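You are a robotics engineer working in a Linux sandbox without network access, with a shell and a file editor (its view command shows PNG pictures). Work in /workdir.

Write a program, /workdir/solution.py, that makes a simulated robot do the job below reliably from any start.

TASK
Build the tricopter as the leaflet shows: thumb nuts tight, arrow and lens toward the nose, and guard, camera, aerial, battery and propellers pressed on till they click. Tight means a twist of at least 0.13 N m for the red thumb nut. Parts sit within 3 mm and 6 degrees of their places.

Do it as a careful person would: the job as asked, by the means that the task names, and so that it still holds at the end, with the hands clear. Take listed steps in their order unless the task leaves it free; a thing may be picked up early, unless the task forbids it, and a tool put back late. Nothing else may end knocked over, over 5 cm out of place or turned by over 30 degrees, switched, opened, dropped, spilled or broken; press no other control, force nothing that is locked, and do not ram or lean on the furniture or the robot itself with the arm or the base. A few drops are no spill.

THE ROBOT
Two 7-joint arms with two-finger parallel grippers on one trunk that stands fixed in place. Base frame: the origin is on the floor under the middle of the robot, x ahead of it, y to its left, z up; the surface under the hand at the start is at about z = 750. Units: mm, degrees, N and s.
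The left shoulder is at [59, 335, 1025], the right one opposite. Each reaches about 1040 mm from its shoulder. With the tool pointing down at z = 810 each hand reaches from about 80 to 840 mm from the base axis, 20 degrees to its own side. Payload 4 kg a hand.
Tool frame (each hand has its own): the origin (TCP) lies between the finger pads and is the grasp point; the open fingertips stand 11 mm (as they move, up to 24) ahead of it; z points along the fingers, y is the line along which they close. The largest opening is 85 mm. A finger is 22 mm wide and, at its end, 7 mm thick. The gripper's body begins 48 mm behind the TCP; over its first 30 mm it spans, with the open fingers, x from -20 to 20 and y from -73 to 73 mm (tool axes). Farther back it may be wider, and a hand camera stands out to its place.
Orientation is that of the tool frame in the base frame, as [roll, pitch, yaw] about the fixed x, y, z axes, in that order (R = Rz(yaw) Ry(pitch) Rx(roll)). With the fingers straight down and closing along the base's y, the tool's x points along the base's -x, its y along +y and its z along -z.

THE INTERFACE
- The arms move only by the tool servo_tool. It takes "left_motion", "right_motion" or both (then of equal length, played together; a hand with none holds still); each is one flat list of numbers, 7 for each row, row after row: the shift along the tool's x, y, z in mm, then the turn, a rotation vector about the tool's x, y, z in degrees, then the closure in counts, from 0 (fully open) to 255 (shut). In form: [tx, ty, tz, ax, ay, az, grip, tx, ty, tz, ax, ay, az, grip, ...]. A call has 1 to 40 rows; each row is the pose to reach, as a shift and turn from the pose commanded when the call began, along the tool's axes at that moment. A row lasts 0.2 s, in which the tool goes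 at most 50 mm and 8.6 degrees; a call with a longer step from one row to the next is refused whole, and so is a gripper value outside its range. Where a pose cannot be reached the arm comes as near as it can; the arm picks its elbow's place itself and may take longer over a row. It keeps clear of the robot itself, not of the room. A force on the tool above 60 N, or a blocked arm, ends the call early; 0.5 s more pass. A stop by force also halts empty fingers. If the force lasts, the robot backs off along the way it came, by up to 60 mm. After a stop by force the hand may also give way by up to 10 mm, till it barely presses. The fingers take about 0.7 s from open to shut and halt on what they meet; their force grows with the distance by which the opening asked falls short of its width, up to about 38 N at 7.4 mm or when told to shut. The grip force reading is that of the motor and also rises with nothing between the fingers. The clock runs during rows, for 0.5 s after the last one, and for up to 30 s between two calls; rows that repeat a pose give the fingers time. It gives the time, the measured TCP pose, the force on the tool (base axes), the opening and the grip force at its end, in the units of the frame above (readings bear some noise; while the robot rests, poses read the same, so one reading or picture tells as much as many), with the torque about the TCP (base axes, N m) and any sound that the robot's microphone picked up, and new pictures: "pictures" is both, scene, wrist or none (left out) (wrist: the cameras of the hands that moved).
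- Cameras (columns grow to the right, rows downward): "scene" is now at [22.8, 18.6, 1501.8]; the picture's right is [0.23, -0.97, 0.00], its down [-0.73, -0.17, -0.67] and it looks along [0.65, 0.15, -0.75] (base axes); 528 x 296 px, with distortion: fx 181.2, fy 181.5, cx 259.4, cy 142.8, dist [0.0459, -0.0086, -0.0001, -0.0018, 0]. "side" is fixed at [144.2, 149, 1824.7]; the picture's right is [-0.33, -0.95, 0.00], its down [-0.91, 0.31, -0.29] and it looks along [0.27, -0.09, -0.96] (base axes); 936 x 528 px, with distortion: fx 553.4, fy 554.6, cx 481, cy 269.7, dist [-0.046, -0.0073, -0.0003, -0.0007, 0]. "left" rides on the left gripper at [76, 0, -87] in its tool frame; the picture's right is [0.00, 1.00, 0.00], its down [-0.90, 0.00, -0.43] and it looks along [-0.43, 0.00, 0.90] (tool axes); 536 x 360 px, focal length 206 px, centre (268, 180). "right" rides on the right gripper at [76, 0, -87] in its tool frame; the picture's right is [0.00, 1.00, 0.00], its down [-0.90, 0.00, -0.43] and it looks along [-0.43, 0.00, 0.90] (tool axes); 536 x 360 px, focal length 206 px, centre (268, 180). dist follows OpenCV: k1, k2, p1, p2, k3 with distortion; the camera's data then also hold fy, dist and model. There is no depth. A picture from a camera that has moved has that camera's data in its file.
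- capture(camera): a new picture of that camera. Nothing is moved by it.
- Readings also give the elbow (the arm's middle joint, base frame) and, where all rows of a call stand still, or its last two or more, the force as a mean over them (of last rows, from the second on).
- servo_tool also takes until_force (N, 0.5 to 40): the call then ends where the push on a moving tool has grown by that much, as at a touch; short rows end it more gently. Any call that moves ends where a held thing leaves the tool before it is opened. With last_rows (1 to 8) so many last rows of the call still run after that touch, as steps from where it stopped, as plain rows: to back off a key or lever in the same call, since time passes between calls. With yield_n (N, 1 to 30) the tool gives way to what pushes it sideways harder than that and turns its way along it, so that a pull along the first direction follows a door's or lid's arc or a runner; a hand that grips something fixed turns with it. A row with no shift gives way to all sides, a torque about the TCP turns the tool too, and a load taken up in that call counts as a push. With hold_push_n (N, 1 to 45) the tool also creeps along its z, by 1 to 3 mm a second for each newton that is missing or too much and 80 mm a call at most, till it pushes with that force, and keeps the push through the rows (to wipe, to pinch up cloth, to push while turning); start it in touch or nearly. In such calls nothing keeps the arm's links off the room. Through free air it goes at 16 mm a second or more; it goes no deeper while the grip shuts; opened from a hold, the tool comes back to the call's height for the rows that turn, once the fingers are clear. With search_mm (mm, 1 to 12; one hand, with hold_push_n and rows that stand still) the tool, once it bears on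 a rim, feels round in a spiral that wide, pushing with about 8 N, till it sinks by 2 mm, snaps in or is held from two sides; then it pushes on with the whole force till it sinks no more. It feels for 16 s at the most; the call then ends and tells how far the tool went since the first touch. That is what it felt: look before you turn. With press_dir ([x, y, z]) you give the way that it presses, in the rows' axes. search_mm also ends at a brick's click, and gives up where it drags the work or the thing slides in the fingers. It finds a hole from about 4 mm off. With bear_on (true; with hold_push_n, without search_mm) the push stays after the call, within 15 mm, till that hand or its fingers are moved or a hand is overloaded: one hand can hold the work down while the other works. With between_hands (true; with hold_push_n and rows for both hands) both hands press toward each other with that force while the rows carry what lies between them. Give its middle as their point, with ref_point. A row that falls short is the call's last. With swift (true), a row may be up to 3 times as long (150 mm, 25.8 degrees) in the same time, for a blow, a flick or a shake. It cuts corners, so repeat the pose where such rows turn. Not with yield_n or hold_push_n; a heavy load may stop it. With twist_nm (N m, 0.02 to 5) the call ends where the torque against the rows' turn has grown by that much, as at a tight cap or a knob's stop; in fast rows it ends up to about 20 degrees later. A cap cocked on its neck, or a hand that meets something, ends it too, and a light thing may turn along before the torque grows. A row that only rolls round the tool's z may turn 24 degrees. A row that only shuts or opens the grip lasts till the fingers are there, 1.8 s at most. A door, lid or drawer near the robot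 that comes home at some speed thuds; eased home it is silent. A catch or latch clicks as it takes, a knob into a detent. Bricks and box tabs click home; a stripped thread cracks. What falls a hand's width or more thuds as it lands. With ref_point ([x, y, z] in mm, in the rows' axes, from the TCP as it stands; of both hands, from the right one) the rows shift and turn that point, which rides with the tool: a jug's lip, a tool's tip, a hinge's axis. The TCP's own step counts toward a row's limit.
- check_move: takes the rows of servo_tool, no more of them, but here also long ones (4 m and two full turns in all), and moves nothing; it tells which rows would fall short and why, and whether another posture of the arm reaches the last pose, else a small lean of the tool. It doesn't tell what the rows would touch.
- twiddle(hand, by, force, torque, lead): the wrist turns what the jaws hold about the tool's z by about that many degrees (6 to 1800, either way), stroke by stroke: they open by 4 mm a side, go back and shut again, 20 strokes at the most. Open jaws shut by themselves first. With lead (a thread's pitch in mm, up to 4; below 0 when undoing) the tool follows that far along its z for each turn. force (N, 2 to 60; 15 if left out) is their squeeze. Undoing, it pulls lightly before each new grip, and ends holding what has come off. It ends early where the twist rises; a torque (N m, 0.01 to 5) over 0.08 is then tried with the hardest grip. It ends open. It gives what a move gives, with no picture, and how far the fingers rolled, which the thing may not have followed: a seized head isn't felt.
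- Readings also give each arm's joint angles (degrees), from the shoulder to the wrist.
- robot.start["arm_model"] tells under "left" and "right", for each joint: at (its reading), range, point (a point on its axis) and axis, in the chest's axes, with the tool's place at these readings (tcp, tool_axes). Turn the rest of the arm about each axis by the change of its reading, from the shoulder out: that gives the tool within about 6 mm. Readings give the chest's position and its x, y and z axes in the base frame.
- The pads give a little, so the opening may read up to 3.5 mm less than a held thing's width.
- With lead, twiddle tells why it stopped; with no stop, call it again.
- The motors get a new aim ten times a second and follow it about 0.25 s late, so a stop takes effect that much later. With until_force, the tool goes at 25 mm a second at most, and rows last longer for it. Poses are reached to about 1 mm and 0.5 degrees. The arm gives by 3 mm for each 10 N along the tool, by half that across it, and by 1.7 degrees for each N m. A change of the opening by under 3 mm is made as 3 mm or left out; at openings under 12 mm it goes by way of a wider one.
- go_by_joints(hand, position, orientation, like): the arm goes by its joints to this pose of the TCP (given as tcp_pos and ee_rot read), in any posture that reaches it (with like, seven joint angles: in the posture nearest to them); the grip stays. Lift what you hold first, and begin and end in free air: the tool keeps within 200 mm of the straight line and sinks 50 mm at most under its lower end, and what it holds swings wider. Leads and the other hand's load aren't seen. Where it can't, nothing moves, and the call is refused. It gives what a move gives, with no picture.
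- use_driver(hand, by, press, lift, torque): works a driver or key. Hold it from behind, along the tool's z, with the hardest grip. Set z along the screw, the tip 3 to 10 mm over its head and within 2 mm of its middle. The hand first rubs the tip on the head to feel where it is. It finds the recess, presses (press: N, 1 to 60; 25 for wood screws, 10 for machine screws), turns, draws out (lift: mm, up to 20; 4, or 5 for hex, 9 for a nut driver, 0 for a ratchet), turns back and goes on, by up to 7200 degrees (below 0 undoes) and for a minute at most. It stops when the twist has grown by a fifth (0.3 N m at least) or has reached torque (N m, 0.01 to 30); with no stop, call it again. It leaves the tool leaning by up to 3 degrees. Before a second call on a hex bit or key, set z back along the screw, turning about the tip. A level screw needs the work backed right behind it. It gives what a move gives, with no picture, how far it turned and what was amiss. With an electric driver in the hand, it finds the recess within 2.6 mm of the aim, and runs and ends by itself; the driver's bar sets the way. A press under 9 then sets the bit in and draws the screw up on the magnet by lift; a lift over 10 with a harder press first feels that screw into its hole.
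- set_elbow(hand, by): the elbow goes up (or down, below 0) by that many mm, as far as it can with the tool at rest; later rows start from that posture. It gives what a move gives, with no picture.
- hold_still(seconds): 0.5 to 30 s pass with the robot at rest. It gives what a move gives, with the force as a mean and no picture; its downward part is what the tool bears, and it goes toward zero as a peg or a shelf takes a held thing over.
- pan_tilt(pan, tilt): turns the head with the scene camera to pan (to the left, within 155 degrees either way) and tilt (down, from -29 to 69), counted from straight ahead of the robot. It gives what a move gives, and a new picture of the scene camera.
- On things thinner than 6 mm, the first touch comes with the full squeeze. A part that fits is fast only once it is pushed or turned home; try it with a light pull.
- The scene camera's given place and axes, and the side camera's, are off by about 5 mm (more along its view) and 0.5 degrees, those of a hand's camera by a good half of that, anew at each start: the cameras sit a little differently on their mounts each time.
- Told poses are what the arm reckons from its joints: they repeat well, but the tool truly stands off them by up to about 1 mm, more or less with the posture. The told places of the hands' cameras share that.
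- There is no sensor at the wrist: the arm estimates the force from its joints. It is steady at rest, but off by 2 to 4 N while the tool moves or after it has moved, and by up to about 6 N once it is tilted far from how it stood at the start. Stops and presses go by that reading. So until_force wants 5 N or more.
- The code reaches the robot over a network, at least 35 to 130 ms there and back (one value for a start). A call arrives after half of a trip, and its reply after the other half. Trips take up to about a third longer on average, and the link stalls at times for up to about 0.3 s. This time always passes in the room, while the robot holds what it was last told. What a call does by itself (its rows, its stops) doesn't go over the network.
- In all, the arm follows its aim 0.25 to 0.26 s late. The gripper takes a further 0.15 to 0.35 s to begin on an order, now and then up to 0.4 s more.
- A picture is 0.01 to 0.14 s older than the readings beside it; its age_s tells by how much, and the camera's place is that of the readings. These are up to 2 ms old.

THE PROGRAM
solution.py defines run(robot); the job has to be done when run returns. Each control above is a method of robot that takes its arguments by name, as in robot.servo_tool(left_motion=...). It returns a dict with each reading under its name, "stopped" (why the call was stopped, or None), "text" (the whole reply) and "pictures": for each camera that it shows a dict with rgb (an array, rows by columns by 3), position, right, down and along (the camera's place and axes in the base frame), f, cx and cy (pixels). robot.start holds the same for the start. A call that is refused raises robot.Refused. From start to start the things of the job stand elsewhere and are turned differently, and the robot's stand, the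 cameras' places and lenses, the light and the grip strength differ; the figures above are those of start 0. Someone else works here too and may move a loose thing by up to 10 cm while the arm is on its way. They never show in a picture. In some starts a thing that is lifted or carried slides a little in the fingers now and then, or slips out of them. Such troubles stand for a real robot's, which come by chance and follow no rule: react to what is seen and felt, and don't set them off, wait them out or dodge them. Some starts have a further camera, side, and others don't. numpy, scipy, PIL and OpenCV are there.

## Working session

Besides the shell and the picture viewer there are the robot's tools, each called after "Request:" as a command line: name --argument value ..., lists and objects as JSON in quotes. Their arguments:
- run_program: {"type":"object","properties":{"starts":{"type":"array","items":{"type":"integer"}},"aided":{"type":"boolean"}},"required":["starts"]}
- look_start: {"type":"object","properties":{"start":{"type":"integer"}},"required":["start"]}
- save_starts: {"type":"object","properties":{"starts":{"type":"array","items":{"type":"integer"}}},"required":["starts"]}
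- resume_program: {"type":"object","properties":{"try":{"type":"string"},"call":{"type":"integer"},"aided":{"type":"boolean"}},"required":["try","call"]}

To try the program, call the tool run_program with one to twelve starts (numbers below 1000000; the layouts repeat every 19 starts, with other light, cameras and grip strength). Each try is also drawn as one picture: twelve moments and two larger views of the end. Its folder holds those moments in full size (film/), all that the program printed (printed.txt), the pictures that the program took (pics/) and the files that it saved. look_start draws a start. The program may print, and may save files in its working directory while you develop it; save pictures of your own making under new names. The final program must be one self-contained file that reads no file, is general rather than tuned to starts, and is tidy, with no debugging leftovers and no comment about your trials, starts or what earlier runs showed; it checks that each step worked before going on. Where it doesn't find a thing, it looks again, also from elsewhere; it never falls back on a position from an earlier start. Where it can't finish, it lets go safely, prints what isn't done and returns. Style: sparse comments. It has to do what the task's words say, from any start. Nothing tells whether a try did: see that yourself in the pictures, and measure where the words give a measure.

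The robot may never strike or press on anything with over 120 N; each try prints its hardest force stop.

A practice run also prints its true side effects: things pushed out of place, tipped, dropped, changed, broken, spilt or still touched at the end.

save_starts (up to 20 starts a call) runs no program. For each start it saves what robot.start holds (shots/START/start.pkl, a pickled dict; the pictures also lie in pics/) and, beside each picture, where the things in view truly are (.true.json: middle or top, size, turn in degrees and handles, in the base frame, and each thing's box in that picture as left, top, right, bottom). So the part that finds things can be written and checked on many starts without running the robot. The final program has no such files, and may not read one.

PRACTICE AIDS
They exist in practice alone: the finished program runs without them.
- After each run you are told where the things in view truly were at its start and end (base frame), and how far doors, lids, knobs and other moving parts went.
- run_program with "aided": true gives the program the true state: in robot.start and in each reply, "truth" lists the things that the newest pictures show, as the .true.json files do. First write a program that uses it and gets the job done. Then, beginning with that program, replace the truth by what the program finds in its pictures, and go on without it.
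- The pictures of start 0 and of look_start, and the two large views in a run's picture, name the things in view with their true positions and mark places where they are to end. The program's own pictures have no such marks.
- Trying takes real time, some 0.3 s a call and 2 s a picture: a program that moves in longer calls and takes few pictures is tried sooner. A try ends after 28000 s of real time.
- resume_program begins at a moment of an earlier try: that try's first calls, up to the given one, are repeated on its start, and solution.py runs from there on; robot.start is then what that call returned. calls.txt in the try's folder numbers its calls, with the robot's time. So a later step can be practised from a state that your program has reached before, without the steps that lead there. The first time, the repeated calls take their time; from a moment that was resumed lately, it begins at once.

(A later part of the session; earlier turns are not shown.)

```bash
cd /workdir && cat src/i_job.py
```

```text
# ---------------------------------------------------------------- handling

AS_TAKEN, FIRM, FREE = (1.5, 0.3, 0.3, 0.3, 0.3, 0.5), (0.4, 0.3, 0.5, 0.3, 0.4, 0.5), (2, 0.5, 5, 2, 10, 2)
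PITCH, THREAD = 0.8, 2150  # of the studs: mm a turn, and degrees from the tip to the plate


class Handling(Bench):
    """Taking parts, setting them down and putting them on the frame."""

    def filled(self, seat):
        return next((part for part in self.parts if part.seat is seat), None)

    def done(self, seat):
        return any(part.seat is seat and part.fast for part in self.parts)

    def arm_under(self, seat):
        return self.filled(min(STEPS[0], key=lambda other: abs(wrap(yaw_of(other.T) - yaw_of(seat.T)))))

    def place_of(self, seat):
        """Where the part belongs; a propeller goes by its motor arm."""
        arm = seat.kind is PROPELLER and self.arm_under(seat)
        return arm.T @ inv(arm.seat.T) @ seat.T if arm else self.frame @ seat.T

    def open_places(self, kind):
        return [self.place_of(seat) for step in STEPS for seat in step if seat.kind is kind and not self.filled(seat)]

    def to_come(self, before=None):
        """The parts that are yet to be fitted (ahead of the step with that seat), as things in their places."""
        steps = itertools.takewhile(lambda step: not any(seat is before for seat in step), STEPS)
        return [(seat.kind.shape, self.place_of(seat), 1.0) for step in steps for seat in step if not self.filled(seat)]

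    def fetch(self, part, move):
        """Take the part; False if a close look shows that it calls for a new plan."""
        hand, before, opening = move.hand, part.T, move.width + 2 * move.gap
        LOG('fetch', part.kind.name, hand.name, 'cost', round(move.cost, 1), 'tip', apply(move.grasp, [0, 0, finger_reach(move.width)]), 'at', part.T[:3, 3])  #DEV
        out = way_out(move.start @ move.grasp)
        hand.aim_fingers(opening)
        self.travel(hand, shifted(move.start @ move.grasp, out * HOVER), look=True)
        if not self.relocate(part, hand.view()):
            return False
        part.T = part.T @ inv(before) @ move.start
        goal = part.T @ move.grasp
        if not (hand.go(shifted(goal, out * (HOVER - 8)), 8, rest=0) and hand.go(goal, 5, until_force=9)):
            hand.go(shifted(goal, out * HOVER))
            raise Trouble(f'the fingers met something by the {part.kind.name}')
        hand.set_fingers(0, look=True)
        LOG(' shut: op', hand.opening, 'of', move.width, 'err', hand.T[:3, 3] - goal[:3, 3], 'f', hand.force, hand.reply[hand.name + '_gripper_force'])  #DEV
        if not hand.has(move.width):
            self.let_go(hand, opening)
            raise Lost(f'missed the {part.kind.name}', part)
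        view = hand.view(np.eye(4))
        held = inv(hand.T) @ part.T
        fit = refine(part.kind.shape, held, [view], AS_TAKEN)
        LOG(' taken', round(fit.edges, 2), round(fit.colour, 2), fit.count, drift_of(fit.T, held))  #DEV
        SHOW('taken', view, [(part.kind.shape, fit.T)])  #DEV
        hand.load, hand.held, hand.slid, part.cocked = part, toward(held, fit), False, False
        return True

    def check_hold(self, hand):
        """See how the part sits in the fingers; whether it has slid since the last look."""
        shape, view = hand.load.kind.shape, hand.view(np.eye(4))
        pad = pose(Z * (finger_reach(hand.opening) - 4))
        tipped = [pad @ pose(rotation=turn(Y * pitch)) @ inv(pad) @ hand.held for pitch in range(-40, 41, 4)]
        firm = refine(shape, hand.held, [view], FIRM)
        starts = [hand.held, *scan(view, shape, tipped, 14, axes=[Z])]
        free = max((refine(shape, T, [view], FREE) for T in starts), key=lambda fit: fit.edges)
        LOG(' hold', round(firm.edges, 2), firm.count, drift_of(firm.T, hand.held), 'free', round(free.edges, 2), drift_of(free.T, hand.held), 'op', hand.opening)  #DEV
        gap = norm(view.project(apply(free.T, shape.edges[:, :3])) - view.project(apply(firm.T, shape.edges[:, :3])))
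        doubt = min(1.0, 60 / max(1, firm.count))
        slid = (free.edges > max(firm.edges + 0.05 + 0.2 * doubt, 0.55) and free.count > 0.7 * firm.count
                and gap.mean() > min(1.5, 2.5 * doubt))
        LOG('   gap', gap.mean().round(2), slid) if free.edges > firm.edges + 0.06 else None  #DEV
        SHOW('hold', view, [(shape, (free if slid else firm).T)])  #DEV
        before, hand.held = hand.held, free.T if slid else toward(hand.held, firm)
        hand.load.T = hand.T @ hand.held
        slid = slid and not alike(hand.load.kind, before, hand.held, 1.5, 3)
        LOG(' SLID', hand.load.kind.name) if slid else None  #DEV
        hand.slid |= slid
        return slid

    def let_go(self, hand, opening):
        hand.load = None
        hand.set_fingers(opening)
        hand.go(shifted(hand.T, way_out(hand.T) * HOVER), 8, look=True)

    def set_down(self, hand, T, steady=True):
        """Carry the held part to a free place, and leave it there; if it is not steady, see how it settles."""
        part = hand.load
        self.travel(hand, shifted(T @ inv(hand.held), Z * 20), look=True)
        self.check_hold(hand)
        hand.go(shifted(T @ inv(hand.held), Z * 20), 4)
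        hand.go(shifted(T @ inv(hand.held), -Z), 2.5, until_force=7)
        LOG(' set down', part.T[:3, 3] - T[:3, 3], hand.stopped, hand.force)  #DEV
        if part.T[2, 3] > T[2, 3] + 9:
            self.unknown |= height_map([(BLOCK.shape, T @ np.diag([3, 3, 1, 1]), 0)]) > 0
            raise Trouble(f'something lies where the {part.kind.name} was to go')
        self.let_go(hand, hand.opening + 8)
        part.T, part.fallen = T, False
        if not steady:
            raise Lost(f'the {part.kind.name} was left to settle', part)
        self.relocate(part, hand.view())

    def put_down(self, hand):
        """Set the held part down, as nearly the right way up as the hand can tilt it."""
        part, options = hand.load, []
        kind, relief = part.kind, self.relief(part, more=self.to_come())
        lean, yaw = lean_and_yaw(min((rest @ spin @ inv(hand.held) for rest in kind.table_rests for spin in kind.turns),
                                     key=lambda tool: tool[2, 2]))
        by_its_ends = not kind.period and abs(hand.held[1, 2]) > 0.7
        level = pose(rotation=turn(unit(lean) * min(norm(lean), 0 if by_its_ends else STEEPEST)) @ pointing(yaw))
        points = np.r_[hand_points(round(hand.opening)), hand_points(round(hand.opening) + 8)]
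        foot, tips = apply(level @ hand.held, kind.shape.corners)[:, 2].min(), apply(level, points)[:, 2].min()
        level = shifted(level @ hand.held, Z * (TABLE - min(foot, tips - 1)))
        points = np.r_[points, apply(hand.held, part_points(kind))]
        for spot, yaw in itertools.product(free_spots(relief, kind, part.T[:3, 3], 10, hand.side), range(0, 360, 30)):
            T = flat(0, 0, 0, yaw) @ level
            T = shifted(T, (spot - apply(T, kind.shape.centre)) * (X + Y))
            tool = T @ inv(hand.held)
            cost = min(20, hand.strain(tool)) + min(15, 2 * relief.cost(apply(shifted(tool, 3 * Z), points)))
            options.append((cost + norm(turn_of(inv(hand.T) @ tool)) / 300 + norm(spot - part.T[:3, 3]) / 300, T))
        if not options:
            raise Trouble(f'no room to put the {kind.name} down')
        steady = norm(lean) < STEEPEST + 5 and foot < tips + 2
        self.set_down(hand, min(options, key=lambda option: option[0])[1], steady)

    def locate(self, hand, seat):
        """Fit what is built so far, or the motor arm that a propeller goes on, to the hand's view."""
        view = hand.view()
        if seat.kind is PROPELLER:
            arm = self.arm_under(seat)
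            fit = refine(ARM.shape, arm.T, [view], (1, 1, 0.5, 0.2, 0.2, 1), self.things(arm))
            LOG(' arm', round(fit.edges, 2), fit.count, drift_of(fit.T, arm.T), fit.spread)  #DEV
            SHOW('arm', view, [(ARM.shape, fit.T), (seat.kind.shape, hand.load.T)], self.things(arm, hand.load))  #DEV
            arm.T = toward(arm.T, fit)
            return
        built, firm = Shape(), [part for part in self.parts if part.seat and part.kind not in (ARM, PROPELLER)]
        built.add(FRAME.shape, np.eye(4))
        for part in firm:
            built.add(part.kind.shape, inv(self.frame) @ part.T)
        fit = refine(built.done(), self.frame, [view], (1, 1, 0.5, 0.2, 0.2, 0.7), self.things(*firm)[1:],
                     (3, 2, 1.5, 1.5), flat(*self.frame[:2, 3], TABLE, yaw_of(self.frame)))
        LOG(' frame', round(fit.edges, 2), fit.count, drift_of(fit.T, self.frame), fit.spread[[0, 1, 2, 5]])  #DEV
        SHOW('frame', view, [(built, fit.T), (seat.kind.shape, hand.load.T)], self.things(hand.load, *firm)[1:])  #DEV
        T = toward(self.frame, fit)
        hand.frame = flat(*T[:3, 3], yaw_of(T))
        self.move_frame(hand.frame)

    def can_make_up(self, hand, home):
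        """Whether a part that has slid can be fitted as it is now held."""
        points = np.r_[hand_points(round(hand.opening)), hand_points(round(hand.opening) + 5)]
        cost = hand.strain(home) + self.relief(hand.load).cost(apply(home, points))
        return hand.load.kind is not NUT and cost < 5 and norm(turn_of(inv(hand.T) @ home)) < 14

    def line_up(self, hand, seat, spin):
        """Bring the held part right over its seat; gives the tool's pose with the part home."""
        for _ in range(4):
            self.check_hold(hand)
            self.locate(hand, seat)
            home = self.place_of(seat) @ spin @ inv(hand.held)
            if hand.slid and not self.can_make_up(hand, home):
                raise Slid(f'the {seat.kind.name} slid in the fingers')
            over = shifted(home, Z * (seat.entry + 12))
            LOG(' off', over[:3, 3] - hand.T[:3, 3], turn_of(over @ inv(hand.T)))  #DEV
            if hand.is_at(over, 1.0, 1.0):
                break
            hand.go(over, 3, rest=2, look=True)
        return home

    def insert(self, hand, seat, home):
        """Lower the held part over its pins, feeling for them if need be; whether it went on."""
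        allowed = {NUT: 7.5, BATTERY: 5.2}.get(seat.kind, 3.5 if seat.click else 2.5)
        hand.go(shifted(home, Z * (seat.entry + 4)), 4)
        hand.go(shifted(home, Z * -1.5), 1.5, until_force=7)
        LOG(' insert', seat.name, 'err', hand.T[:3, 3] - home[:3, 3], hand.force, (hand.stopped or '')[:60], SAY(hand))  #DEV
        if allowed < hand.T[2, 3] - home[2, 3] < seat.entry + 4 and not self.check_hold(hand):
            hand.play([hand.T] * 8, hold_push_n=8, search_mm=3, press_dir=(-hand.T[2, :3]).tolist())
            LOG(' search', 'err', hand.T[:3, 3] - home[:3, 3], hand.force, (hand.stopped or '')[:90], SAY(hand))  #DEV
            if hand.T[2, 3] - home[2, 3] > allowed:
                hand.go(shifted(hand.T, Z * (home[2, 3] - 1.5 - hand.T[2, 3])), 1.5, until_force=7)
                LOG(' on', 'err', hand.T[:3, 3] - home[:3, 3], hand.force, (hand.stopped or '')[:60], SAY(hand))  #DEV
        return hand.T[2, 3] - home[2, 3] <= allowed

    def press(self, hand, force):
        """Push straight down with that force, unless it has clicked already; whether it has."""
        if not hand.clicked:
            start = hand.T  #DEV
            push = np.clip(force - hand.force[2], 6, 40)
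            hand.rise(-2 - 0.75 * push, 2, until_force=push)
            LOG(' press', force, 'went', hand.T[:3, 3] - start[:3, 3], hand.force, (hand.stopped or '')[:60], SAY(hand), hand.clicked)  #DEV
        return hand.clicked

    def plan_press(self, part):
        """The hand, and its pose, that best sets its shut fingertips on top of a part."""
        top = apply(part.T, Z * part.kind.shape.corners[:, 2].max()) + Z * finger_reach(0)
        relief, options = self.relief(part), []
        for hand, yaw in itertools.product(self.hands, range(0, 360, 15)):
            T = pose(top, pointing(yaw))
            cost = max(hand.strain(T), hand.strain(shifted(T, Z * HOVER))) + relief.cost(apply(T, hand_points(0)))
            cost += 0.5 * hand.is_at(hand.parking, 20, 10) + norm(turn_of(inv(hand.T) @ T)) / 400
            options.append((cost, hand, T))
        return min(options, key=lambda option: option[0])

    def press_home(self, part):
        """Press a part that sits on its seat till it clicks."""
        cost, hand, tips = self.plan_press(part)
        LOG('press home', part.seat.name, hand.name, round(cost, 1), round(lean_and_yaw(tips)[1]))  #DEV
        if not np.isfinite(cost):
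            raise Trouble(f'no way to press the {part.seat.name}')
        tips = hand.frame @ inv(self.frame) @ tips
        hand.aim_fingers(0)
        self.travel(hand, shifted(tips, Z * 17))
        hand.clicked = False
        hand.go(shifted(tips, Z * -2), 2, until_force=7)
        part.clicked = self.press(hand, 30) or part.clicked or self.press(hand, 42)
        hand.rise(HOVER, 8, look=True)
        part.fast = part.clicked or self.sits_well(hand, part, 1.5)
        if not part.fast:
            seat, part.seat, part.cocked = part.seat, None, True
            raise Lost(f'the {seat.name} does not click', part)

    def screw_down(self, hand, seat, thread):
        """Turn the held nut, stroke by stroke, till it keeps holding against the hardest grip; whether it did."""
        width, yaw = hand.opening, lean_and_yaw(hand.T)[1] + 30
        x, y, foot = self.place_of(seat)[:3, 3]
        # How low the hand may follow the nut is judged both by sight and by where the nut bears.
        height = hand.T[2, 3]
        lowest = height - (hand.load.T[2, 3] - foot + PITCH * thread / 360) / 2 - 0.55
        hand.load, turned, slips, held_back = None, 0, 0, 0
        for sweep in [150] + [180] * int((thread - 350) / 180) + [90] * 14:
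            if turned:
                hand.go(pose((x, y, height), pointing(yaw)), 3, rest=0)
                hand.set_fingers(0)
            gripped, advance = hand.has(width), np.clip(height - lowest, 0, PITCH * sweep / 360)
            if gripped:
                hand.roll(sweep, 20 if sweep > 90 else 7, advance)
            turned, height, twist, slipped = turned + sweep, height - advance, hand.twist, not hand.has(width)
            LOG('  stroke', turned, 'err', hand.T[:3, 3] - [x, y, lowest], 'f', hand.force, 'op', hand.opening, 'j7', hand.joints[6], hand.stopped, SAY(hand))  #DEV
            hand.set_fingers(width + 8)
            LOG('   twist', round(twist - hand.twist, 2))  #DEV
            if slipped:
                slips, height = slips + 1, height - 0.3
            if gripped and turned > thread:
                held_back = max(0, held_back + (0.08 if slipped else min(twist - hand.twist - 0.03, 0.15)))
            if held_back > 0.3 or slips > 3:
                break
            hand.roll(-((yaw - lean_and_yaw(hand.T)[1] + 90) % 360 - 90), 20)
        return held_back > 0.3

    def sits_well(self, hand, part, play=2.8):
        """Whether the hand's view, or else one from another side, shows the part in its seat."""
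        for view in itertools.chain([hand.view()], self.views_around(apply(part.T, part.kind.anchor))):
            fit = refine(part.kind.shape, part.T, [view], (1, 1, 2, 2, 2, 2), self.things(part))
            LOG(' seated', round(fit.edges, 2), round(fit.colour, 2), fit.count, drift_of(fit.T, part.T), fit.spread[:3])  #DEV
            SHOW('seated', view, [(part.kind.shape, fit.T)], self.things(part))  #DEV
            if fit.edges > 0.45 and fit.count > 20 and alike(part.kind, part.T, fit.T, play, 1.5 * play):
                return True
        return False

    def fit(self, hand, move, seat):
        """Put the held part on its seat and make it fast."""
        part, spin = hand.load, flat(0, 0, 0, yaw_of(inv(self.place_of(seat)) @ move.goal))
        self.move_frame(hand.frame)
        self.travel(hand, shifted(self.place_of(seat) @ spin @ inv(hand.held), Z * (seat.entry + 12)), look=True)
        hand.clicked = False
        for _ in range(3):
            home = self.line_up(hand, seat, spin)
            went_on = self.insert(hand, seat, home)
            if not hand.has(move.width):
                raise Lost(f'the {seat.name} slipped', part)
            if went_on or hand.clicked:
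                break
            hand.go(shifted(hand.T, Z * (home[2, 3] + seat.entry + 12 - hand.T[2, 3])), 4, rest=2, look=True)
        else:
            raise Trouble(f'the {seat.name} does not go on')
        tight = seat.kind is NUT and self.screw_down(hand, seat, THREAD)
        part.clicked = seat.click and self.press(hand, 25)
        LOG(' done', seat.name, 'err', hand.T[:3, 3] - home[:3, 3], 'clicked', part.clicked, 'tight', tight)  #DEV
        self.let_go(hand, move.width + 5)
        part.T, part.seat = self.place_of(seat) @ spin, seat
        # The battery is held by one end, so it also gets a press on its middle.
        part.fast = not seat.click or part.clicked and seat.kind is not BATTERY
        if not (tight or part.clicked or seat.kind is not NUT and self.sits_well(hand, part, 6 if seat.click else 2.8)):
            part.seat, part.fast = None, False
            raise Lost(f'the {seat.name} is not home', part)

    def tighten(self, nut, seat):
        """Go on turning a nut that sits on its stud."""
        stand = Stand(self.hands, NUT, flat(*nut.T[:3, 3]), self.relief(nut), 4, fitting=True)
        move, nut.T = best_move(self.hands, stand, stand), stand.T
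        if not move:
            raise Trouble(f'no way to turn the {seat.name}')
        if self.fetch(nut, move):
            self.move_frame(move.hand.frame)
            thread = np.clip((nut.T[2, 3] - self.place_of(seat)[2, 3]) / PITCH * 360, 0, THREAD)
            tight = self.screw_down(move.hand, seat, thread)
            self.let_go(move.hand, move.width + 5)
            nut.T = self.place_of(seat)
            if not (tight or self.sits_well(move.hand, nut, 1.5)):
                raise Lost(f'the {seat.name} is not home', nut)
            nut.seat, nut.fast = seat, True


# ---------------------------------------------------------------- the job

class Job(Handling):
    def source(self, part):
        return Stand(self.hands, part.kind, part.T, self.relief(part), 4, spare=part.fallen)

    def target(self, seat, *without):
        relief = self.relief(*without, more=self.to_come(seat))
        return Stand(self.hands, seat.kind, self.place_of(seat), relief, 2.5, fitting=True)

    def plan(self, source, target, limit=12.0):
        parked = np.array([[hand.is_at(hand.parking, 20, 10)] for hand in self.hands])
        return best_move(self.hands, source, target, limit, 0.3 * parked)

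    def hemmed_in(self, part):
        """Whether the finished tricopter would leave the fingers too little room to take the part."""
        stand = Stand(self.hands, part.kind, part.T, self.relief(*self.loose(), more=self.to_come()), 4)
        return part.kind is not BLOCK and not best_move(self.hands, stand, stand, 6)

    def in_the_way(self, seat):
        """Loose things that lie where this part is to go, or so near that they could not be taken later."""
        points = apply(self.place_of(seat), part_points(seat.kind))
        points[:, 2] = np.minimum(points[:, 2], TABLE + 6)
        gaps = {part: part.kind.shape.distance(shifted(part.T, Z * (TABLE - part.T[2, 3]) * (part.kind is BOARD)),
                                               points).min() for part in self.loose()}
        return [part for part in sorted(gaps, key=lambda part: (part.kind is BLOCK, gaps[part]))
                if gaps[part] < 4 or seat.kind is ARM and gaps[part] < 35 and self.hemmed_in(part)]

    def plan_rest(self, part, seat):
        """A move to a free spot from which the part can well be taken to its seat; and the cost of the two."""
        kind, best = part.kind, (np.inf, None)
        source, target = self.source(part), self.target(seat, *self.loose())
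        relief = self.relief(part, more=self.to_come())
        fair = 1.5 + 0.5 * source.least + target.least
        for spot, rest in itertools.product(free_spots(relief, kind, part.T[:3, 3], 5), kind.table_rests):
            for yaw in range(0, kind.period or 1 if rest[2, 2] > 0.9 else 360, 45):
                T = flat(0, 0, TABLE, yaw_of(part.T) + yaw) @ rest
                T = shifted(T, (spot - apply(T, kind.shape.centre)) * (X + Y))
                if relief.cost(apply(shifted(T, 3 * Z), part_points(kind))) > 0.2:
                    continue
                middle = Stand(self.hands, kind, T, relief, 4, spare=part.fallen)
                second = best_move(self.hands, middle, target, min(12, best[0]))
                first = second and self.plan(source, middle, min(12, 2 * (best[0] - second.cost)))
                if first:
                    best = 0.5 * first.cost + second.cost, first
                if best[0] < fair:
                    return best
        return best

    def plan_nudge(self, block):
        """The shortest move that takes the block clear; it is not turned."""
        relief, source = self.relief(block, more=self.to_come()), self.source(block)
        for reach, angle in itertools.product(range(10, 41, 5), range(0, 360, 20)):
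            T = shifted(block.T, reach * turn(Z * angle) @ X)
            if relief.cost(apply(shifted(T, Z * 3), part_points(BLOCK))) == 0:
                move = self.plan(source, Stand(self.hands, BLOCK, T, self.relief(block), 4))
                if move:
                    return move
        return None

    def shift(self, part, move):
        if self.fetch(part, move):
            self.set_down(move.hand, move.goal)

    def any_grasp(self, part, *without):
        """A way to take the part at all; best one that lets the hand set it upright."""
        grasps, relief = grasps_of(part.kind), self.relief(part, *without)
        tilt = angle_between(grasps.poses[:, :3, 2], -Z)
        extra = 0.02 * tilt + 0.25 * np.maximum(tilt - STEEPEST, 0) + 4 * grasps.spare
        stands = (Stand(self.hands, part.kind, part.T, relief, gap, spare=True) for gap in (4, 2))
        return next(filter(None, (best_move(self.hands, stand, stand, 40, extra) for stand in stands)), None)

    def work_loose(self, part):
        """Bring a part that no one move puts right into the open, or first take away what hems it in."""
        near = [other for other in self.loose() if other is not part and other.kind is not BLOCK
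                and other.kind.shape.distance(other.T, apply(part.T, part_points(part.kind))).min() < 30]
        for taken in [part] + sorted(near, key=lambda other: not self.any_grasp(part, other)):
            move = self.any_grasp(taken)
            if move:
                if self.fetch(taken, move):
                    self.put_down(move.hand)
                return
        self.drag(part)

    def drag(self, part):
        hand, tool, way = best_drag(self.hands, part.kind, part.T, self.relief(part))
        if not hand:
            raise Trouble(f'no way to take the {part.kind.name}')
        hand.aim_fingers(0)
        self.travel(hand, shifted(tool, Z * 17))
        hand.go(shifted(tool, Z * -4), 2, until_force=7)
        LOG('drag', part.kind.name, hand.name, way, 'touch', hand.T[:3, 3] - tool[:3, 3], hand.force)  #DEV
        hand.rise(-2, 2)
        hand.go(shifted(hand.T, way), 3, until_force=15)
        LOG(' dragged', hand.T[:3, 3] - tool[:3, 3], hand.force, hand.stopped)  #DEV
        hand.rise(HOVER, 8)
        part.T = shifted(part.T, way)
        raise Lost(f'the {part.kind.name} was drawn into the open', part)

    def put_aside(self, part):
        seats = [seat for step in STEPS for seat in step if seat.kind is part.kind and not self.filled(seat)]
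        move = self.plan_nudge(part) if part.kind is BLOCK else self.plan_rest(part, seats[0])[1]
        if move:
            self.shift(part, move)
        elif part.kind is BLOCK:
            raise Trouble(f'no way to move the {part.kind.name} aside')
        else:
            self.work_loose(part)

    def lies_in(self, part, seat):
        """Whether a part that has left the fingers is on the seat's pins all the same."""
        kind, place = part.kind, self.place_of(seat)
        rise = np.clip(part.T[2, 3] - place[2, 3], 0, 5 * (seat.click or kind is NUT))
        return (part.examined and not part.cocked and not self.filled(seat)
                and alike(kind, shifted(place, Z * rise), part.T, 2 + (kind is NUT), max(3, 160 / kind.shape.radius)))

    def accept(self, part, seat):
        if part.kind is NUT:
            return self.tighten(part, seat)
        part.T = min(self.place_of(seat) @ part.kind.turns, key=lambda T: norm(turn_of(inv(T) @ part.T)))
        part.seat, part.fast, part.fallen = seat, not seat.click, False

    def look_for(self, part):
        if not self.examine(part, self.open_places(part.kind)):
            raise Trouble(f'the {part.kind.name} is not where it was')

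    def advance(self, seats):
        """One move toward filling the seats: fit a part, or first put one where it is better placed."""
        kind, options = seats[0].kind, []
        parts, unpressed = self.loose(kind), [part for part in map(self.filled, seats) if part]
        for part, seat in itertools.product(parts, seats):
            if self.lies_in(part, seat):
                return self.accept(part, seat)
        for part in self.loose():
            if part.fallen:
                return self.put_aside(part) if part.examined else self.look_for(part)
        if unpressed:
            return self.press_home(unpressed[0])
        if not parts:
            raise Trouble(f'no {kind.name} in sight')
        for part in parts:
            if (kind in (PLATE, BOARD, CAMERA) or part.score < 0.5) and not part.examined:
                return self.look_for(part)
        sources = [self.source(part) for part in parts]
        for seat in seats:
            blocking = self.in_the_way(seat)
            target = self.target(seat, *blocking)
            for part, source in zip(parts, sources):
                move, others = self.plan(source, target), [other for other in blocking if other is not part]
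                options.append(((move.cost if move else 12) + 3 * len(others), move, part, seat, others, target))
        _, move, part, seat, others, target = min(options, key=lambda option: option[0])
        if others:
            return self.put_aside(others[0])
        if not move or move.cost > target.least + 3:
            cost, aside = self.plan_rest(part, seat)
            if aside and (not move or cost + 1.5 < move.cost):
                return self.shift(part, aside)
        if not np.isfinite(target.least):
            raise Trouble(f'no room to fit the {seat.name}')
        if not move:
            return self.work_loose(part)
        if self.fetch(part, move):
            self.fit(move.hand, move, seat)

    def free_hands(self):
        for hand in self.hands:
            part, hand.load = hand.load, None
            if part:
                hand.play([hand.T] * 5)
                if hand.opening > 1.5:
                    hand.load = part
                    self.put_down(hand)

    def recover(self, trouble):
        self.free_hands()
        if isinstance(trouble, Slid):
            return
        if isinstance(trouble, Lost) and self.examine(trouble.part, self.open_places(trouble.part.kind), lost=True):
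            return
        for hand in self.hands if trouble else ():
            self.park(hand)
        self.take_stock()

    def fill(self, step):
        """Fit one more part of the step, in spite of troubles; False if they keep coming."""
        seats, trouble, seen = [seat for seat in step if not self.done(seat)], None, collections.Counter()
        for _ in range(40):
            try:
                if trouble or not self.parts:
                    self.recover(trouble)
                CHECKPOINT(self)  #DEV
                trouble = None
                self.advance(seats)
            except Trouble as new:
                trouble = new
                seen[str(trouble)] += 1
                print(trouble)
                LOG('TROUBLE', type(trouble).__name__, trouble)  #DEV
            if any(map(self.done, seats)):
                return True
            if trouble and seen[str(trouble)] >= trouble.patience:
                break
        return False

    def build(self):
        for step in STEPS:
            while not all(map(self.done, step)):
                if not self.fill(step):
                    return

    def withdraw(self):
        """Let go of whatever is held, and take the hands clear."""
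        for _ in range(3):
            with contextlib.suppress(Trouble):
                self.free_hands()
        for hand in self.hands:
            with contextlib.suppress(Trouble):
                if hand.load:
                    hand.rise(TABLE - hand.T[2, 3], 4, until_force=7)
                    self.let_go(hand, hand.opening + 8)
                self.park(hand)


def run(robot):
    job = Job(robot)
    job = RESUME(job)  #DEV
    try:
        job.build()
    except Exception as error:
        LOG(traceback.format_exc())  #DEV
        print(f'cannot go on: {error!r}')
    except SystemExit: pass  #DEV
    job.withdraw()
    missing = [seat.name for step in STEPS for seat in step if not job.done(seat)]
    print('not done: ' + ', '.join(missing) if missing else 'the tricopter is built')
```

```bash
cd /workdir && cat src/f_hand.py && cat src/h_bench.py
```

```text
# ---------------------------------------------------------------- moving

DOWN = np.diag([-1.0, 1.0, -1.0])


class Trouble(Exception):
    """A step did not go as it should. patience: how often the same trouble may come before a part is given up."""
    patience = 4


class Slid(Trouble):
    """A part has moved in the fingers."""
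    patience = 12


class Lost(Trouble):
    """A part is not where it was last seen."""
    patience = 8

    def __init__(self, text, part):
        super().__init__(text)
        self.part = part


def pointing(yaw, tilt=0.0):
    """Fingers down; at yaw 0 the camera is on the robot's side, and a tilt above 0 lowers it."""
    return turn(Z * yaw) @ turn(-Y * tilt) @ DOWN


def lean_and_yaw(T):
    axis = np.cross(-Z, T[:3, 2])
    lean = unit(axis) * np.degrees(np.arctan2(norm(axis), -T[2, 2]))
    return lean, heading((turn(-lean) @ T[:3, :3] @ DOWN)[:, 0])


def way_out(T):
    """Upward, as far as that runs along the finger pads."""
    return unit(Z - T[:3, 1] * T[2, 1])


def glide(start, goal, step, winding=None):
    """Poses from start to goal that ease in and out; winding is the rough turn about the vertical."""
    (lean0, yaw0), (lean1, yaw1) = lean_and_yaw(start), lean_and_yaw(goal)
    spin, shift = wrap(yaw1 - yaw0), goal[:3, 3] - start[:3, 3]
    if winding is not None:
        spin += 360 * round((winding - spin) / 360)
    rows = max(1, int(np.ceil(max(norm(shift) / step, (abs(spin) + norm(lean1 - lean0)) / 8))))
    speeds = np.r_[0.5, np.ones(rows - 1), 0.5]
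    return [pose(start[:3, 3] + s * shift, turn(lean0 + s * (lean1 - lean0)) @ pointing(yaw0 + s * spin))
            for s in np.cumsum(speeds) / rows]


class Hand:
    def __init__(self, robot, name):
        self.robot, self.name, self.side = robot, name, 1 if name == 'left' else -1
        start = robot.start
        chest = pose(start['chest position'], np.array(start['chest axes']).T)
        self.shoulder = apply(chest, start['arm_model'][name]['point'][1])
        self.mount, self.frame, self.grip = MOUNT, None, 0
        self.load, self.held, self.slid, self.clicked, self.misses = None, None, False, False, []
        self.parking = pose((420, 400 * self.side, 950), pointing(60 * self.side))
        self.read(start)

    def read(self, reply):
        self.reply, self.stopped = reply, reply['stopped']
        rotation = Rotation.from_euler('xyz', reply[self.name + '_ee_rot'], degrees=True)
        self.T = pose(reply[self.name + '_tcp_pos'], rotation.as_matrix())
        self.force, self.twist = np.array(reply[self.name + '_wrist_force']), reply[self.name + '_wrist_torque'][2]
        self.opening, self.joints = reply[self.name + '_opening'], reply[self.name + '_joint angles']
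        self.clicked |= any(sound in str(reply.get('heard')) for sound in ('snap', 'click'))
        if self.load:
            self.load.T = self.T @ self.held

    def posture(self, T):
        """With the elbow up: the arm's stretch, and the wrist's swing, bend and roll, for one pose or many."""
        ahead = T[..., :3, 2]
        span = T[..., :3, 3] - 309.5 * ahead - self.shoulder
        stretch, out = norm(span), unit(span)
        along = np.minimum((stretch ** 2 + 420.7 ** 2 - 314.5 ** 2) / (2 * stretch), 420.7)[..., None]
        forearm = unit(span - out * along - unit(Z - out * out[..., 2:]) * np.sqrt(420.7 ** 2 - along ** 2))
        hinge = np.cross(ahead, forearm)
        roll = np.degrees(np.arctan2((hinge * T[..., :3, 0]).sum(-1), (hinge * T[..., :3, 1]).sum(-1)))
        return stretch, angle_between(hinge, np.cross(out, Z)), angle_between(forearm, ahead), self.side * roll

    def strain(self, T):
        """0 for an easy pose, more for an awkward one, and infinite for one out of reach."""
        stretch, swing, bend, roll = self.posture(T)
        other = self.parking[:2, 3] * [1, -1]
        apart = np.minimum(*(norm(T[..., :2, 3] - back * T[..., :2, 2] - other) for back in (0, 300)))
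        shares = np.array([ramp(stretch, 670, 726) ** 2, ramp(stretch, 380, 300), ramp(swing, 65, 100),
                           ramp(bend - swing / 8, 35, 18), ramp(bend, 100, 112), ramp(abs(roll), 130, 170),
                           ramp(apart, 280, 200)])
        strain = np.tensordot([2, 1, 2, 2, 2, 1.5, 2], shares, 1) + abs(roll) / 900
        for miss in self.misses:
            gap = (T - miss)[..., :3, :]
            strain += 4 * ((norm(gap[..., 3]) < 70) & (norm(gap[..., :3]).max(-1) < 0.5))
        return np.where(shares.max(0) < 1, strain, np.inf)

    def winding(self, goal):
        """The turn about the vertical, on the way to goal, that keeps the wrist's roll within its range."""
        rolls = np.unwrap([self.joints[6], *self.posture(np.array(glide(self.T, goal, 30)))[3]], period=360)
        return wrap(lean_and_yaw(goal)[1] - lean_and_yaw(self.T)[1]) + self.side * (rolls[-1] - wrap(rolls[-1]))

    def straighten(self):
        """Bring the parked arm back to the posture that the plans take it to have."""
        with contextlib.suppress(self.robot.Refused):
            if self.joints[5] < 0 or abs(self.joints[4]) > 110 or not self.is_at(self.parking, 20, 10):
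                angles = Rotation.from_matrix(self.parking[:3, :3]).as_euler('xyz', degrees=True)
                self.read(self.robot.go_by_joints(hand=self.name, position=self.parking[:3, 3].tolist(),
                                                  orientation=angles.tolist(), like=[0, 20, 0, 105, 0, 55, 90]))
            if self.reply[self.name + '_elbow'][2] < self.shoulder[2] + 300:
                self.read(self.robot.set_elbow(hand=self.name, by=300))

    def send(self, rows, look=False, **options):
        motion = {self.name + '_motion': [float(value) for row in rows for value in (*row, self.grip)]}
        try:
            self.read(self.robot.servo_tool(**motion, pictures='wrist' if look else 'none', **options))
        except self.robot.Refused as refusal:
            raise Trouble(f'the {self.name} hand refused a move ({refusal})')
        return not self.stopped

    def play(self, poses, look=False, **options):
        """Go through the poses; False if the hand is stopped or falls far short."""
        while poses:
            if not self.is_at(poses[0], 60, 12):
                return False
            if not self.is_at(poses[0], 45, 8):
                poses = glide(self.T, poses[0], 40) + poses[1:]
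            gaps = [inv(self.T) @ T for T in poses[:40]]
            gaps = list(itertools.takewhile(lambda gap: norm(turn_of(gap)) < 170, gaps))
            poses = poses[len(gaps):]
            if not self.send([(*gap[:3, 3], *turn_of(gap)) for gap in gaps], look and not poses, **options):
                return False
        return True

    def roll(self, angle, step, advance=0.0):
        """Turn about the fingers' own axis."""
        shares = np.linspace(0, 1, max(1, int(np.ceil(abs(angle) / step))) + 1)[1:]
        return self.send([(0, 0, advance * share, 0, 0, angle * share) for share in shares])

    def is_at(self, T, shift=3.0, angle=2.0):
        gap = inv(self.T) @ T
        return norm(gap[:3, 3]) < shift and norm(turn_of(gap)) < angle

    def go(self, goal, step=10.0, rest=1, look=False, **options):
        """A short, straight move."""
        return self.play(glide(self.T, goal, step) + [goal] * rest, look, **options)

    def rise(self, height, step=10.0, **options):
        return self.go(shifted(self.T, Z * height), step, **options)

    def aim_fingers(self, opening):
        self.grip = float(np.clip(255 * (1 - opening / 85), 0, 255))

    def set_fingers(self, opening, look=False):
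        self.aim_fingers(opening)
        self.play([self.T], look)

    def has(self, width):
        return -3.8 < self.opening - width < 1.5

    def picture(self):
        """The hand camera's picture and lens, taken at rest."""
        if self.name not in (self.reply.get('pictures') or {}):
            self.play([self.T], look=True)
        picture = self.reply['pictures'][self.name]
        u, _, v = np.linalg.svd(np.c_[picture['right'], picture['down'], picture['along']])
        self.T = pose(picture['position'], u @ v) @ inv(MOUNT)
        return picture['rgb'], np.array([picture['f'], picture['cx'] - 0.5, picture['cy'] - 0.5])

    def view(self, origin=None):
        """What the hand's camera sees, in the base's frame or, given the identity, in the tool's."""
        rgb, lens = self.picture()
        tool = self.T if origin is None else origin
        return View(rgb, tool @ self.mount, lens, [(gripper(self.opening), tool, 1.5)])


# ---------------------------------------------------------------- the bench

class Part:
    def __init__(self, kind, T, score=1.0):
        self.kind, self.T, self.score, self.examined = kind, T, score, False
        self.seat, self.clicked, self.fast, self.fallen, self.cocked = None, False, False, False, False


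class Bench:
    """What stands on the table, as far as the hands have seen it, and their ways over it."""

    def __init__(self, robot):
        self.robot, self.hands = robot, [Hand(robot, name) for name in ('left', 'right')]
        self.frame, self.leaflet, self.parts, self.surveys = None, None, [], 0
        self.unknown = np.zeros(MAP_SIZE, bool)

    def things(self, *without):
        fixed = [] if self.frame is None else [(FRAME.shape, self.frame, 1.0), (LEAFLET, self.leaflet, 1.0)]
        return fixed + [(part.kind.shape, part.T, 1.0) for part in self.parts if part not in without]

    def move_frame(self, T):
        for part in self.parts:
            if part.seat:
                part.T = T @ inv(self.frame) @ part.T
        self.frame = T

    def loose(self, kind=None):
        return [part for part in self.parts if not part.seat and kind in (None, part.kind)]

    def relief(self, *without, more=()):
        return Relief(self.things(*without) + list(more), self.unknown)

    def travel(self, hand, goal, look=False):
        """Up, across and down to goal, with the other hand out of the way."""
        for other in self.hands:
            if other is not hand and not other.is_at(other.parking, 20, 10):
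                self.park(other)
        self.cross(hand, goal, look)

    def park(self, hand):
        try:
            self.cross(hand, hand.parking)
        except Trouble:
            hand.rise(max(1, hand.parking[2, 3] - hand.T[2, 3]))
        hand.straighten()

    def cross(self, hand, goal, look=False):
        part, opening = hand.load, hand.opening
        points = np.r_[hand_points(round(opening)), hand_points(round(85 * (1 - hand.grip / 255)))]
        if part:
            points = np.r_[points, apply(hand.held, part_points(part.kind))]
        poses = route(hand, goal, points, self.relief(part), 25 if part else 40)
        arrived = hand.play(poses + [goal] * (1 + 3 * look), look)
        if part and not hand.has(opening):
            reached = np.argmin([norm(T[:3, 3] - hand.T[:3, 3]) for T in poses])
            part.T = poses[max(0, reached - 1)] @ hand.held
            raise Lost(f'the {part.kind.name} slipped', part)
        if not arrived or not hand.is_at(goal, 6, 4):
            hand.misses += [] if hand.stopped else [goal]
            raise Trouble(f'the {hand.name} hand fell short on its way ({hand.stopped})')

    def shoot(self, hand, T):
        hand.aim_fingers(85)
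        self.travel(hand, T, look=True)
        return *hand.picture(), hand.T

    def vantage(self, hand, point, yaws, distance=160):
        """The easiest pose, with one of these yaws, from which the hand's camera has the point in plain sight."""
        relief, options = self.relief(), []
        for yaw, tilt in itertools.product(yaws, (0, -15, 15, -30, 30)):
            R = pointing(yaw, tilt)
            T = pose(point - R @ (MOUNT[:3, 3] + distance * unit([-0.36, 0, 1])), R)
            lack = max(0, relief.lack(apply(T, hand_points(85))))
            options.append((hand.strain(shifted(T, Z * lack)) + abs(tilt) / 20 + lack / 20, shifted(T, Z * lack)))
        return min(options, key=lambda option: option[0])

    def shots_around(self, hand, point):
        """Close shots of a point from up to three sides, one by one."""
        for yaw in (90, 0, -90):
            cost, T = self.vantage(hand, point, np.array([0, -20, 20]) + yaw * hand.side)
            if np.isfinite(cost):
                yield self.shoot(hand, T)

    def views_around(self, point):
        hand = min(self.hands, key=lambda hand: norm(point[:2] - hand.shoulder[:2] * [1, 0.3]))
        return (hand.view() for _ in self.shots_around(hand, point))

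    def survey(self):
        """Each hand's shots of its side of the table; later surveys add shots from other places."""
        places = [(590, y, 90) for y in (76, 226, 376)]
        if self.surveys:
            places += [(x, 120 + 180 * (self.surveys % 2), 0) for x in (400, 550, 700)]
        self.surveys += 1
        return {hand: [self.shoot(hand, pose((x, y * hand.side, 923), pointing(yaw * hand.side)))
                       for x, y, yaw in places] for hand in self.hands}

    def set_up(self, shots):
        """Calibrate the hands' cameras, and find the frame and the leaflet."""
        for hand, own in shots.items():
            pictures = [self.robot.start['pictures'][hand.name]['rgb']] + [rgb for rgb, _, _ in own]
            hand.mount = inv(calibrate([View(rgb, MOUNT, own[0][1]) for rgb in pictures]).T) @ MOUNT
            LOG('rough', drift_of(hand.mount, MOUNT))  #DEV
        views = views_of(shots)
        fits = (fit for some in (views[::3], views) for fit in find(FRAME, some, 1, [], np.array([650, 0, TABLE]), 250))
        frame = next((fit.T for fit in fits if fit.score > 0.4), None)
        if frame is None:
            raise Trouble('the frame was not found')
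        self.frame, self.leaflet = frame, find_leaflet(views, frame).T
        for hand in self.hands:
            hand.frame = self.frame
        for hand in self.hands[::-1]:
            close = list(self.shots_around(hand, apply(self.frame, (30, 0, 3))))
            hand.mount, hand.frame = calibrate_finely(close, hand.mount, self.frame)
            self.frame = hand.frame

    def take_stock(self):
        shots = self.survey()
        if self.frame is None:
            self.set_up(shots)
        views, middle = views_of(shots), np.array([600, 0, TABLE])
        blocks = [block for block in self.loose(BLOCK) if block.score]
        self.parts = [part for part in self.parts if part.seat or part.fallen]
        for part in self.parts:
            part.examined = False
        for kind in KINDS:
            count = kind.count - sum(part.kind is kind for part in self.parts)
            if count:
                fits = find(kind, views, count, self.things(), middle, 560)
                LOG('stock', kind.name, [(round(f.score, 2), *f.T[:3, 3].round(), round(yaw_of(f.T))) for f in fits])  #DEV
                self.parts += [Part(kind, fit.T, fit.score) for fit in fits]
            if kind is BOARD:
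                self.parts += blocks
                if not blocks:
                    self.note_block()
        self.unknown = clutter(views, self.things())

    def note_block(self):
        """A board that lies level above the table has the block under it."""
        for board in self.loose(BOARD):
            if not board.fallen and abs(board.T[2, 3] - TABLE - 10) < 3 and lean_of(board.T) < 5:
                self.parts = [part for part in self.parts if part.kind is not BLOCK]
                self.parts.append(Part(BLOCK, flat(*board.T[:2, 3], TABLE, yaw_of(board.T))))

    def around(self, part):
        """All things but the part and what it stands on."""
        return self.things(part, *(self.loose(BLOCK) if part.kind is BOARD else ()))

    def examine(self, part, places, lost=False):
        """Look for the part from several sides, near where it was last seen; whether it was found."""
        spot = np.r_[apply(part.T, part.kind.anchor)[:2], TABLE + 5]
        views, others = list(self.views_around(spot)), self.around(part)
        best = lying = (find(part.kind, views, 1, others, spot, 130) or [Fit(part.T)])[0]
        if views and (lost or part.fallen or lying.score < 0.5):
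            fallen = find_fallen(part.kind, views, others, part.T, places)
            best = fallen if fallen.score > max(0.4, lying.score + 0.08) else lying
            EXAMINED(self, part, views, others, lying, fallen)  #DEV
        LOG('examine', part.kind.name, round(best.score, 2), best.T[:3, 3] - part.T[:3, 3], round(wrap(yaw_of(best.T) - yaw_of(part.T))), round(lean_of(best.T)), 'FALLEN' * (best is not lying))  #DEV
        for view in views:  #DEV
            SHOW('examine', view, [(part.kind.shape, best.T)], others)  #DEV
        found, part.fallen = best.score > 0.35, best is not lying
        part.examined = found and not (part.fallen and norm(best.T[:2, 3] - part.T[:2, 3]) > 60)
        part.T, part.score = (best.T, 1.0) if found else (part.T, 0.0)
        if part.kind is BOARD:
            self.note_block()
        return found

    def relocate(self, part, view):
        """Find the part again in a close view."""
        kind, others = part.kind, self.around(part)
        spot = apply(part.T, kind.anchor)
        near = refine(kind.shape, part.T, [view], LYING, others)
        fits = [near]
        if near.score < 0.7:
            fits += fits_at(view, kind, spot, others)
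        if max(fit.score for fit in fits) < 0.65:
            fits += find(kind, [view], 1, others, spot, 130)
        best = max(fits, key=lambda fit: fit.score + (0.2 if part.examined else 0.08) * (fit is near))
        LOG('relocate', kind.name, [round(f.score, 2) for f in fits], round(best.edges, 2), 'moved', best.T[:3, 3] - part.T[:3, 3], round(wrap(yaw_of(best.T) - yaw_of(part.T)), 1), 'z', round(best.T[2, 3], 2))  #DEV
        SHOW('pick', view, [(kind.shape, best.T)], others)  #DEV
        stayed = alike(kind, part.T, best.T, 4, 8)
        if best.score < (0.25 if stayed else 0.45):
            raise Lost(f'the {kind.name} is not where it was', part)
        part.T, part.examined = best.T, part.examined and stayed
        if kind is BOARD:
            self.note_block()
        return stayed


def views_of(shots):
    return [View(rgb, T @ hand.mount, lens, [(gripper(85), T, 2.0)]) for hand in shots for rgb, lens, T in shots[hand]]
```

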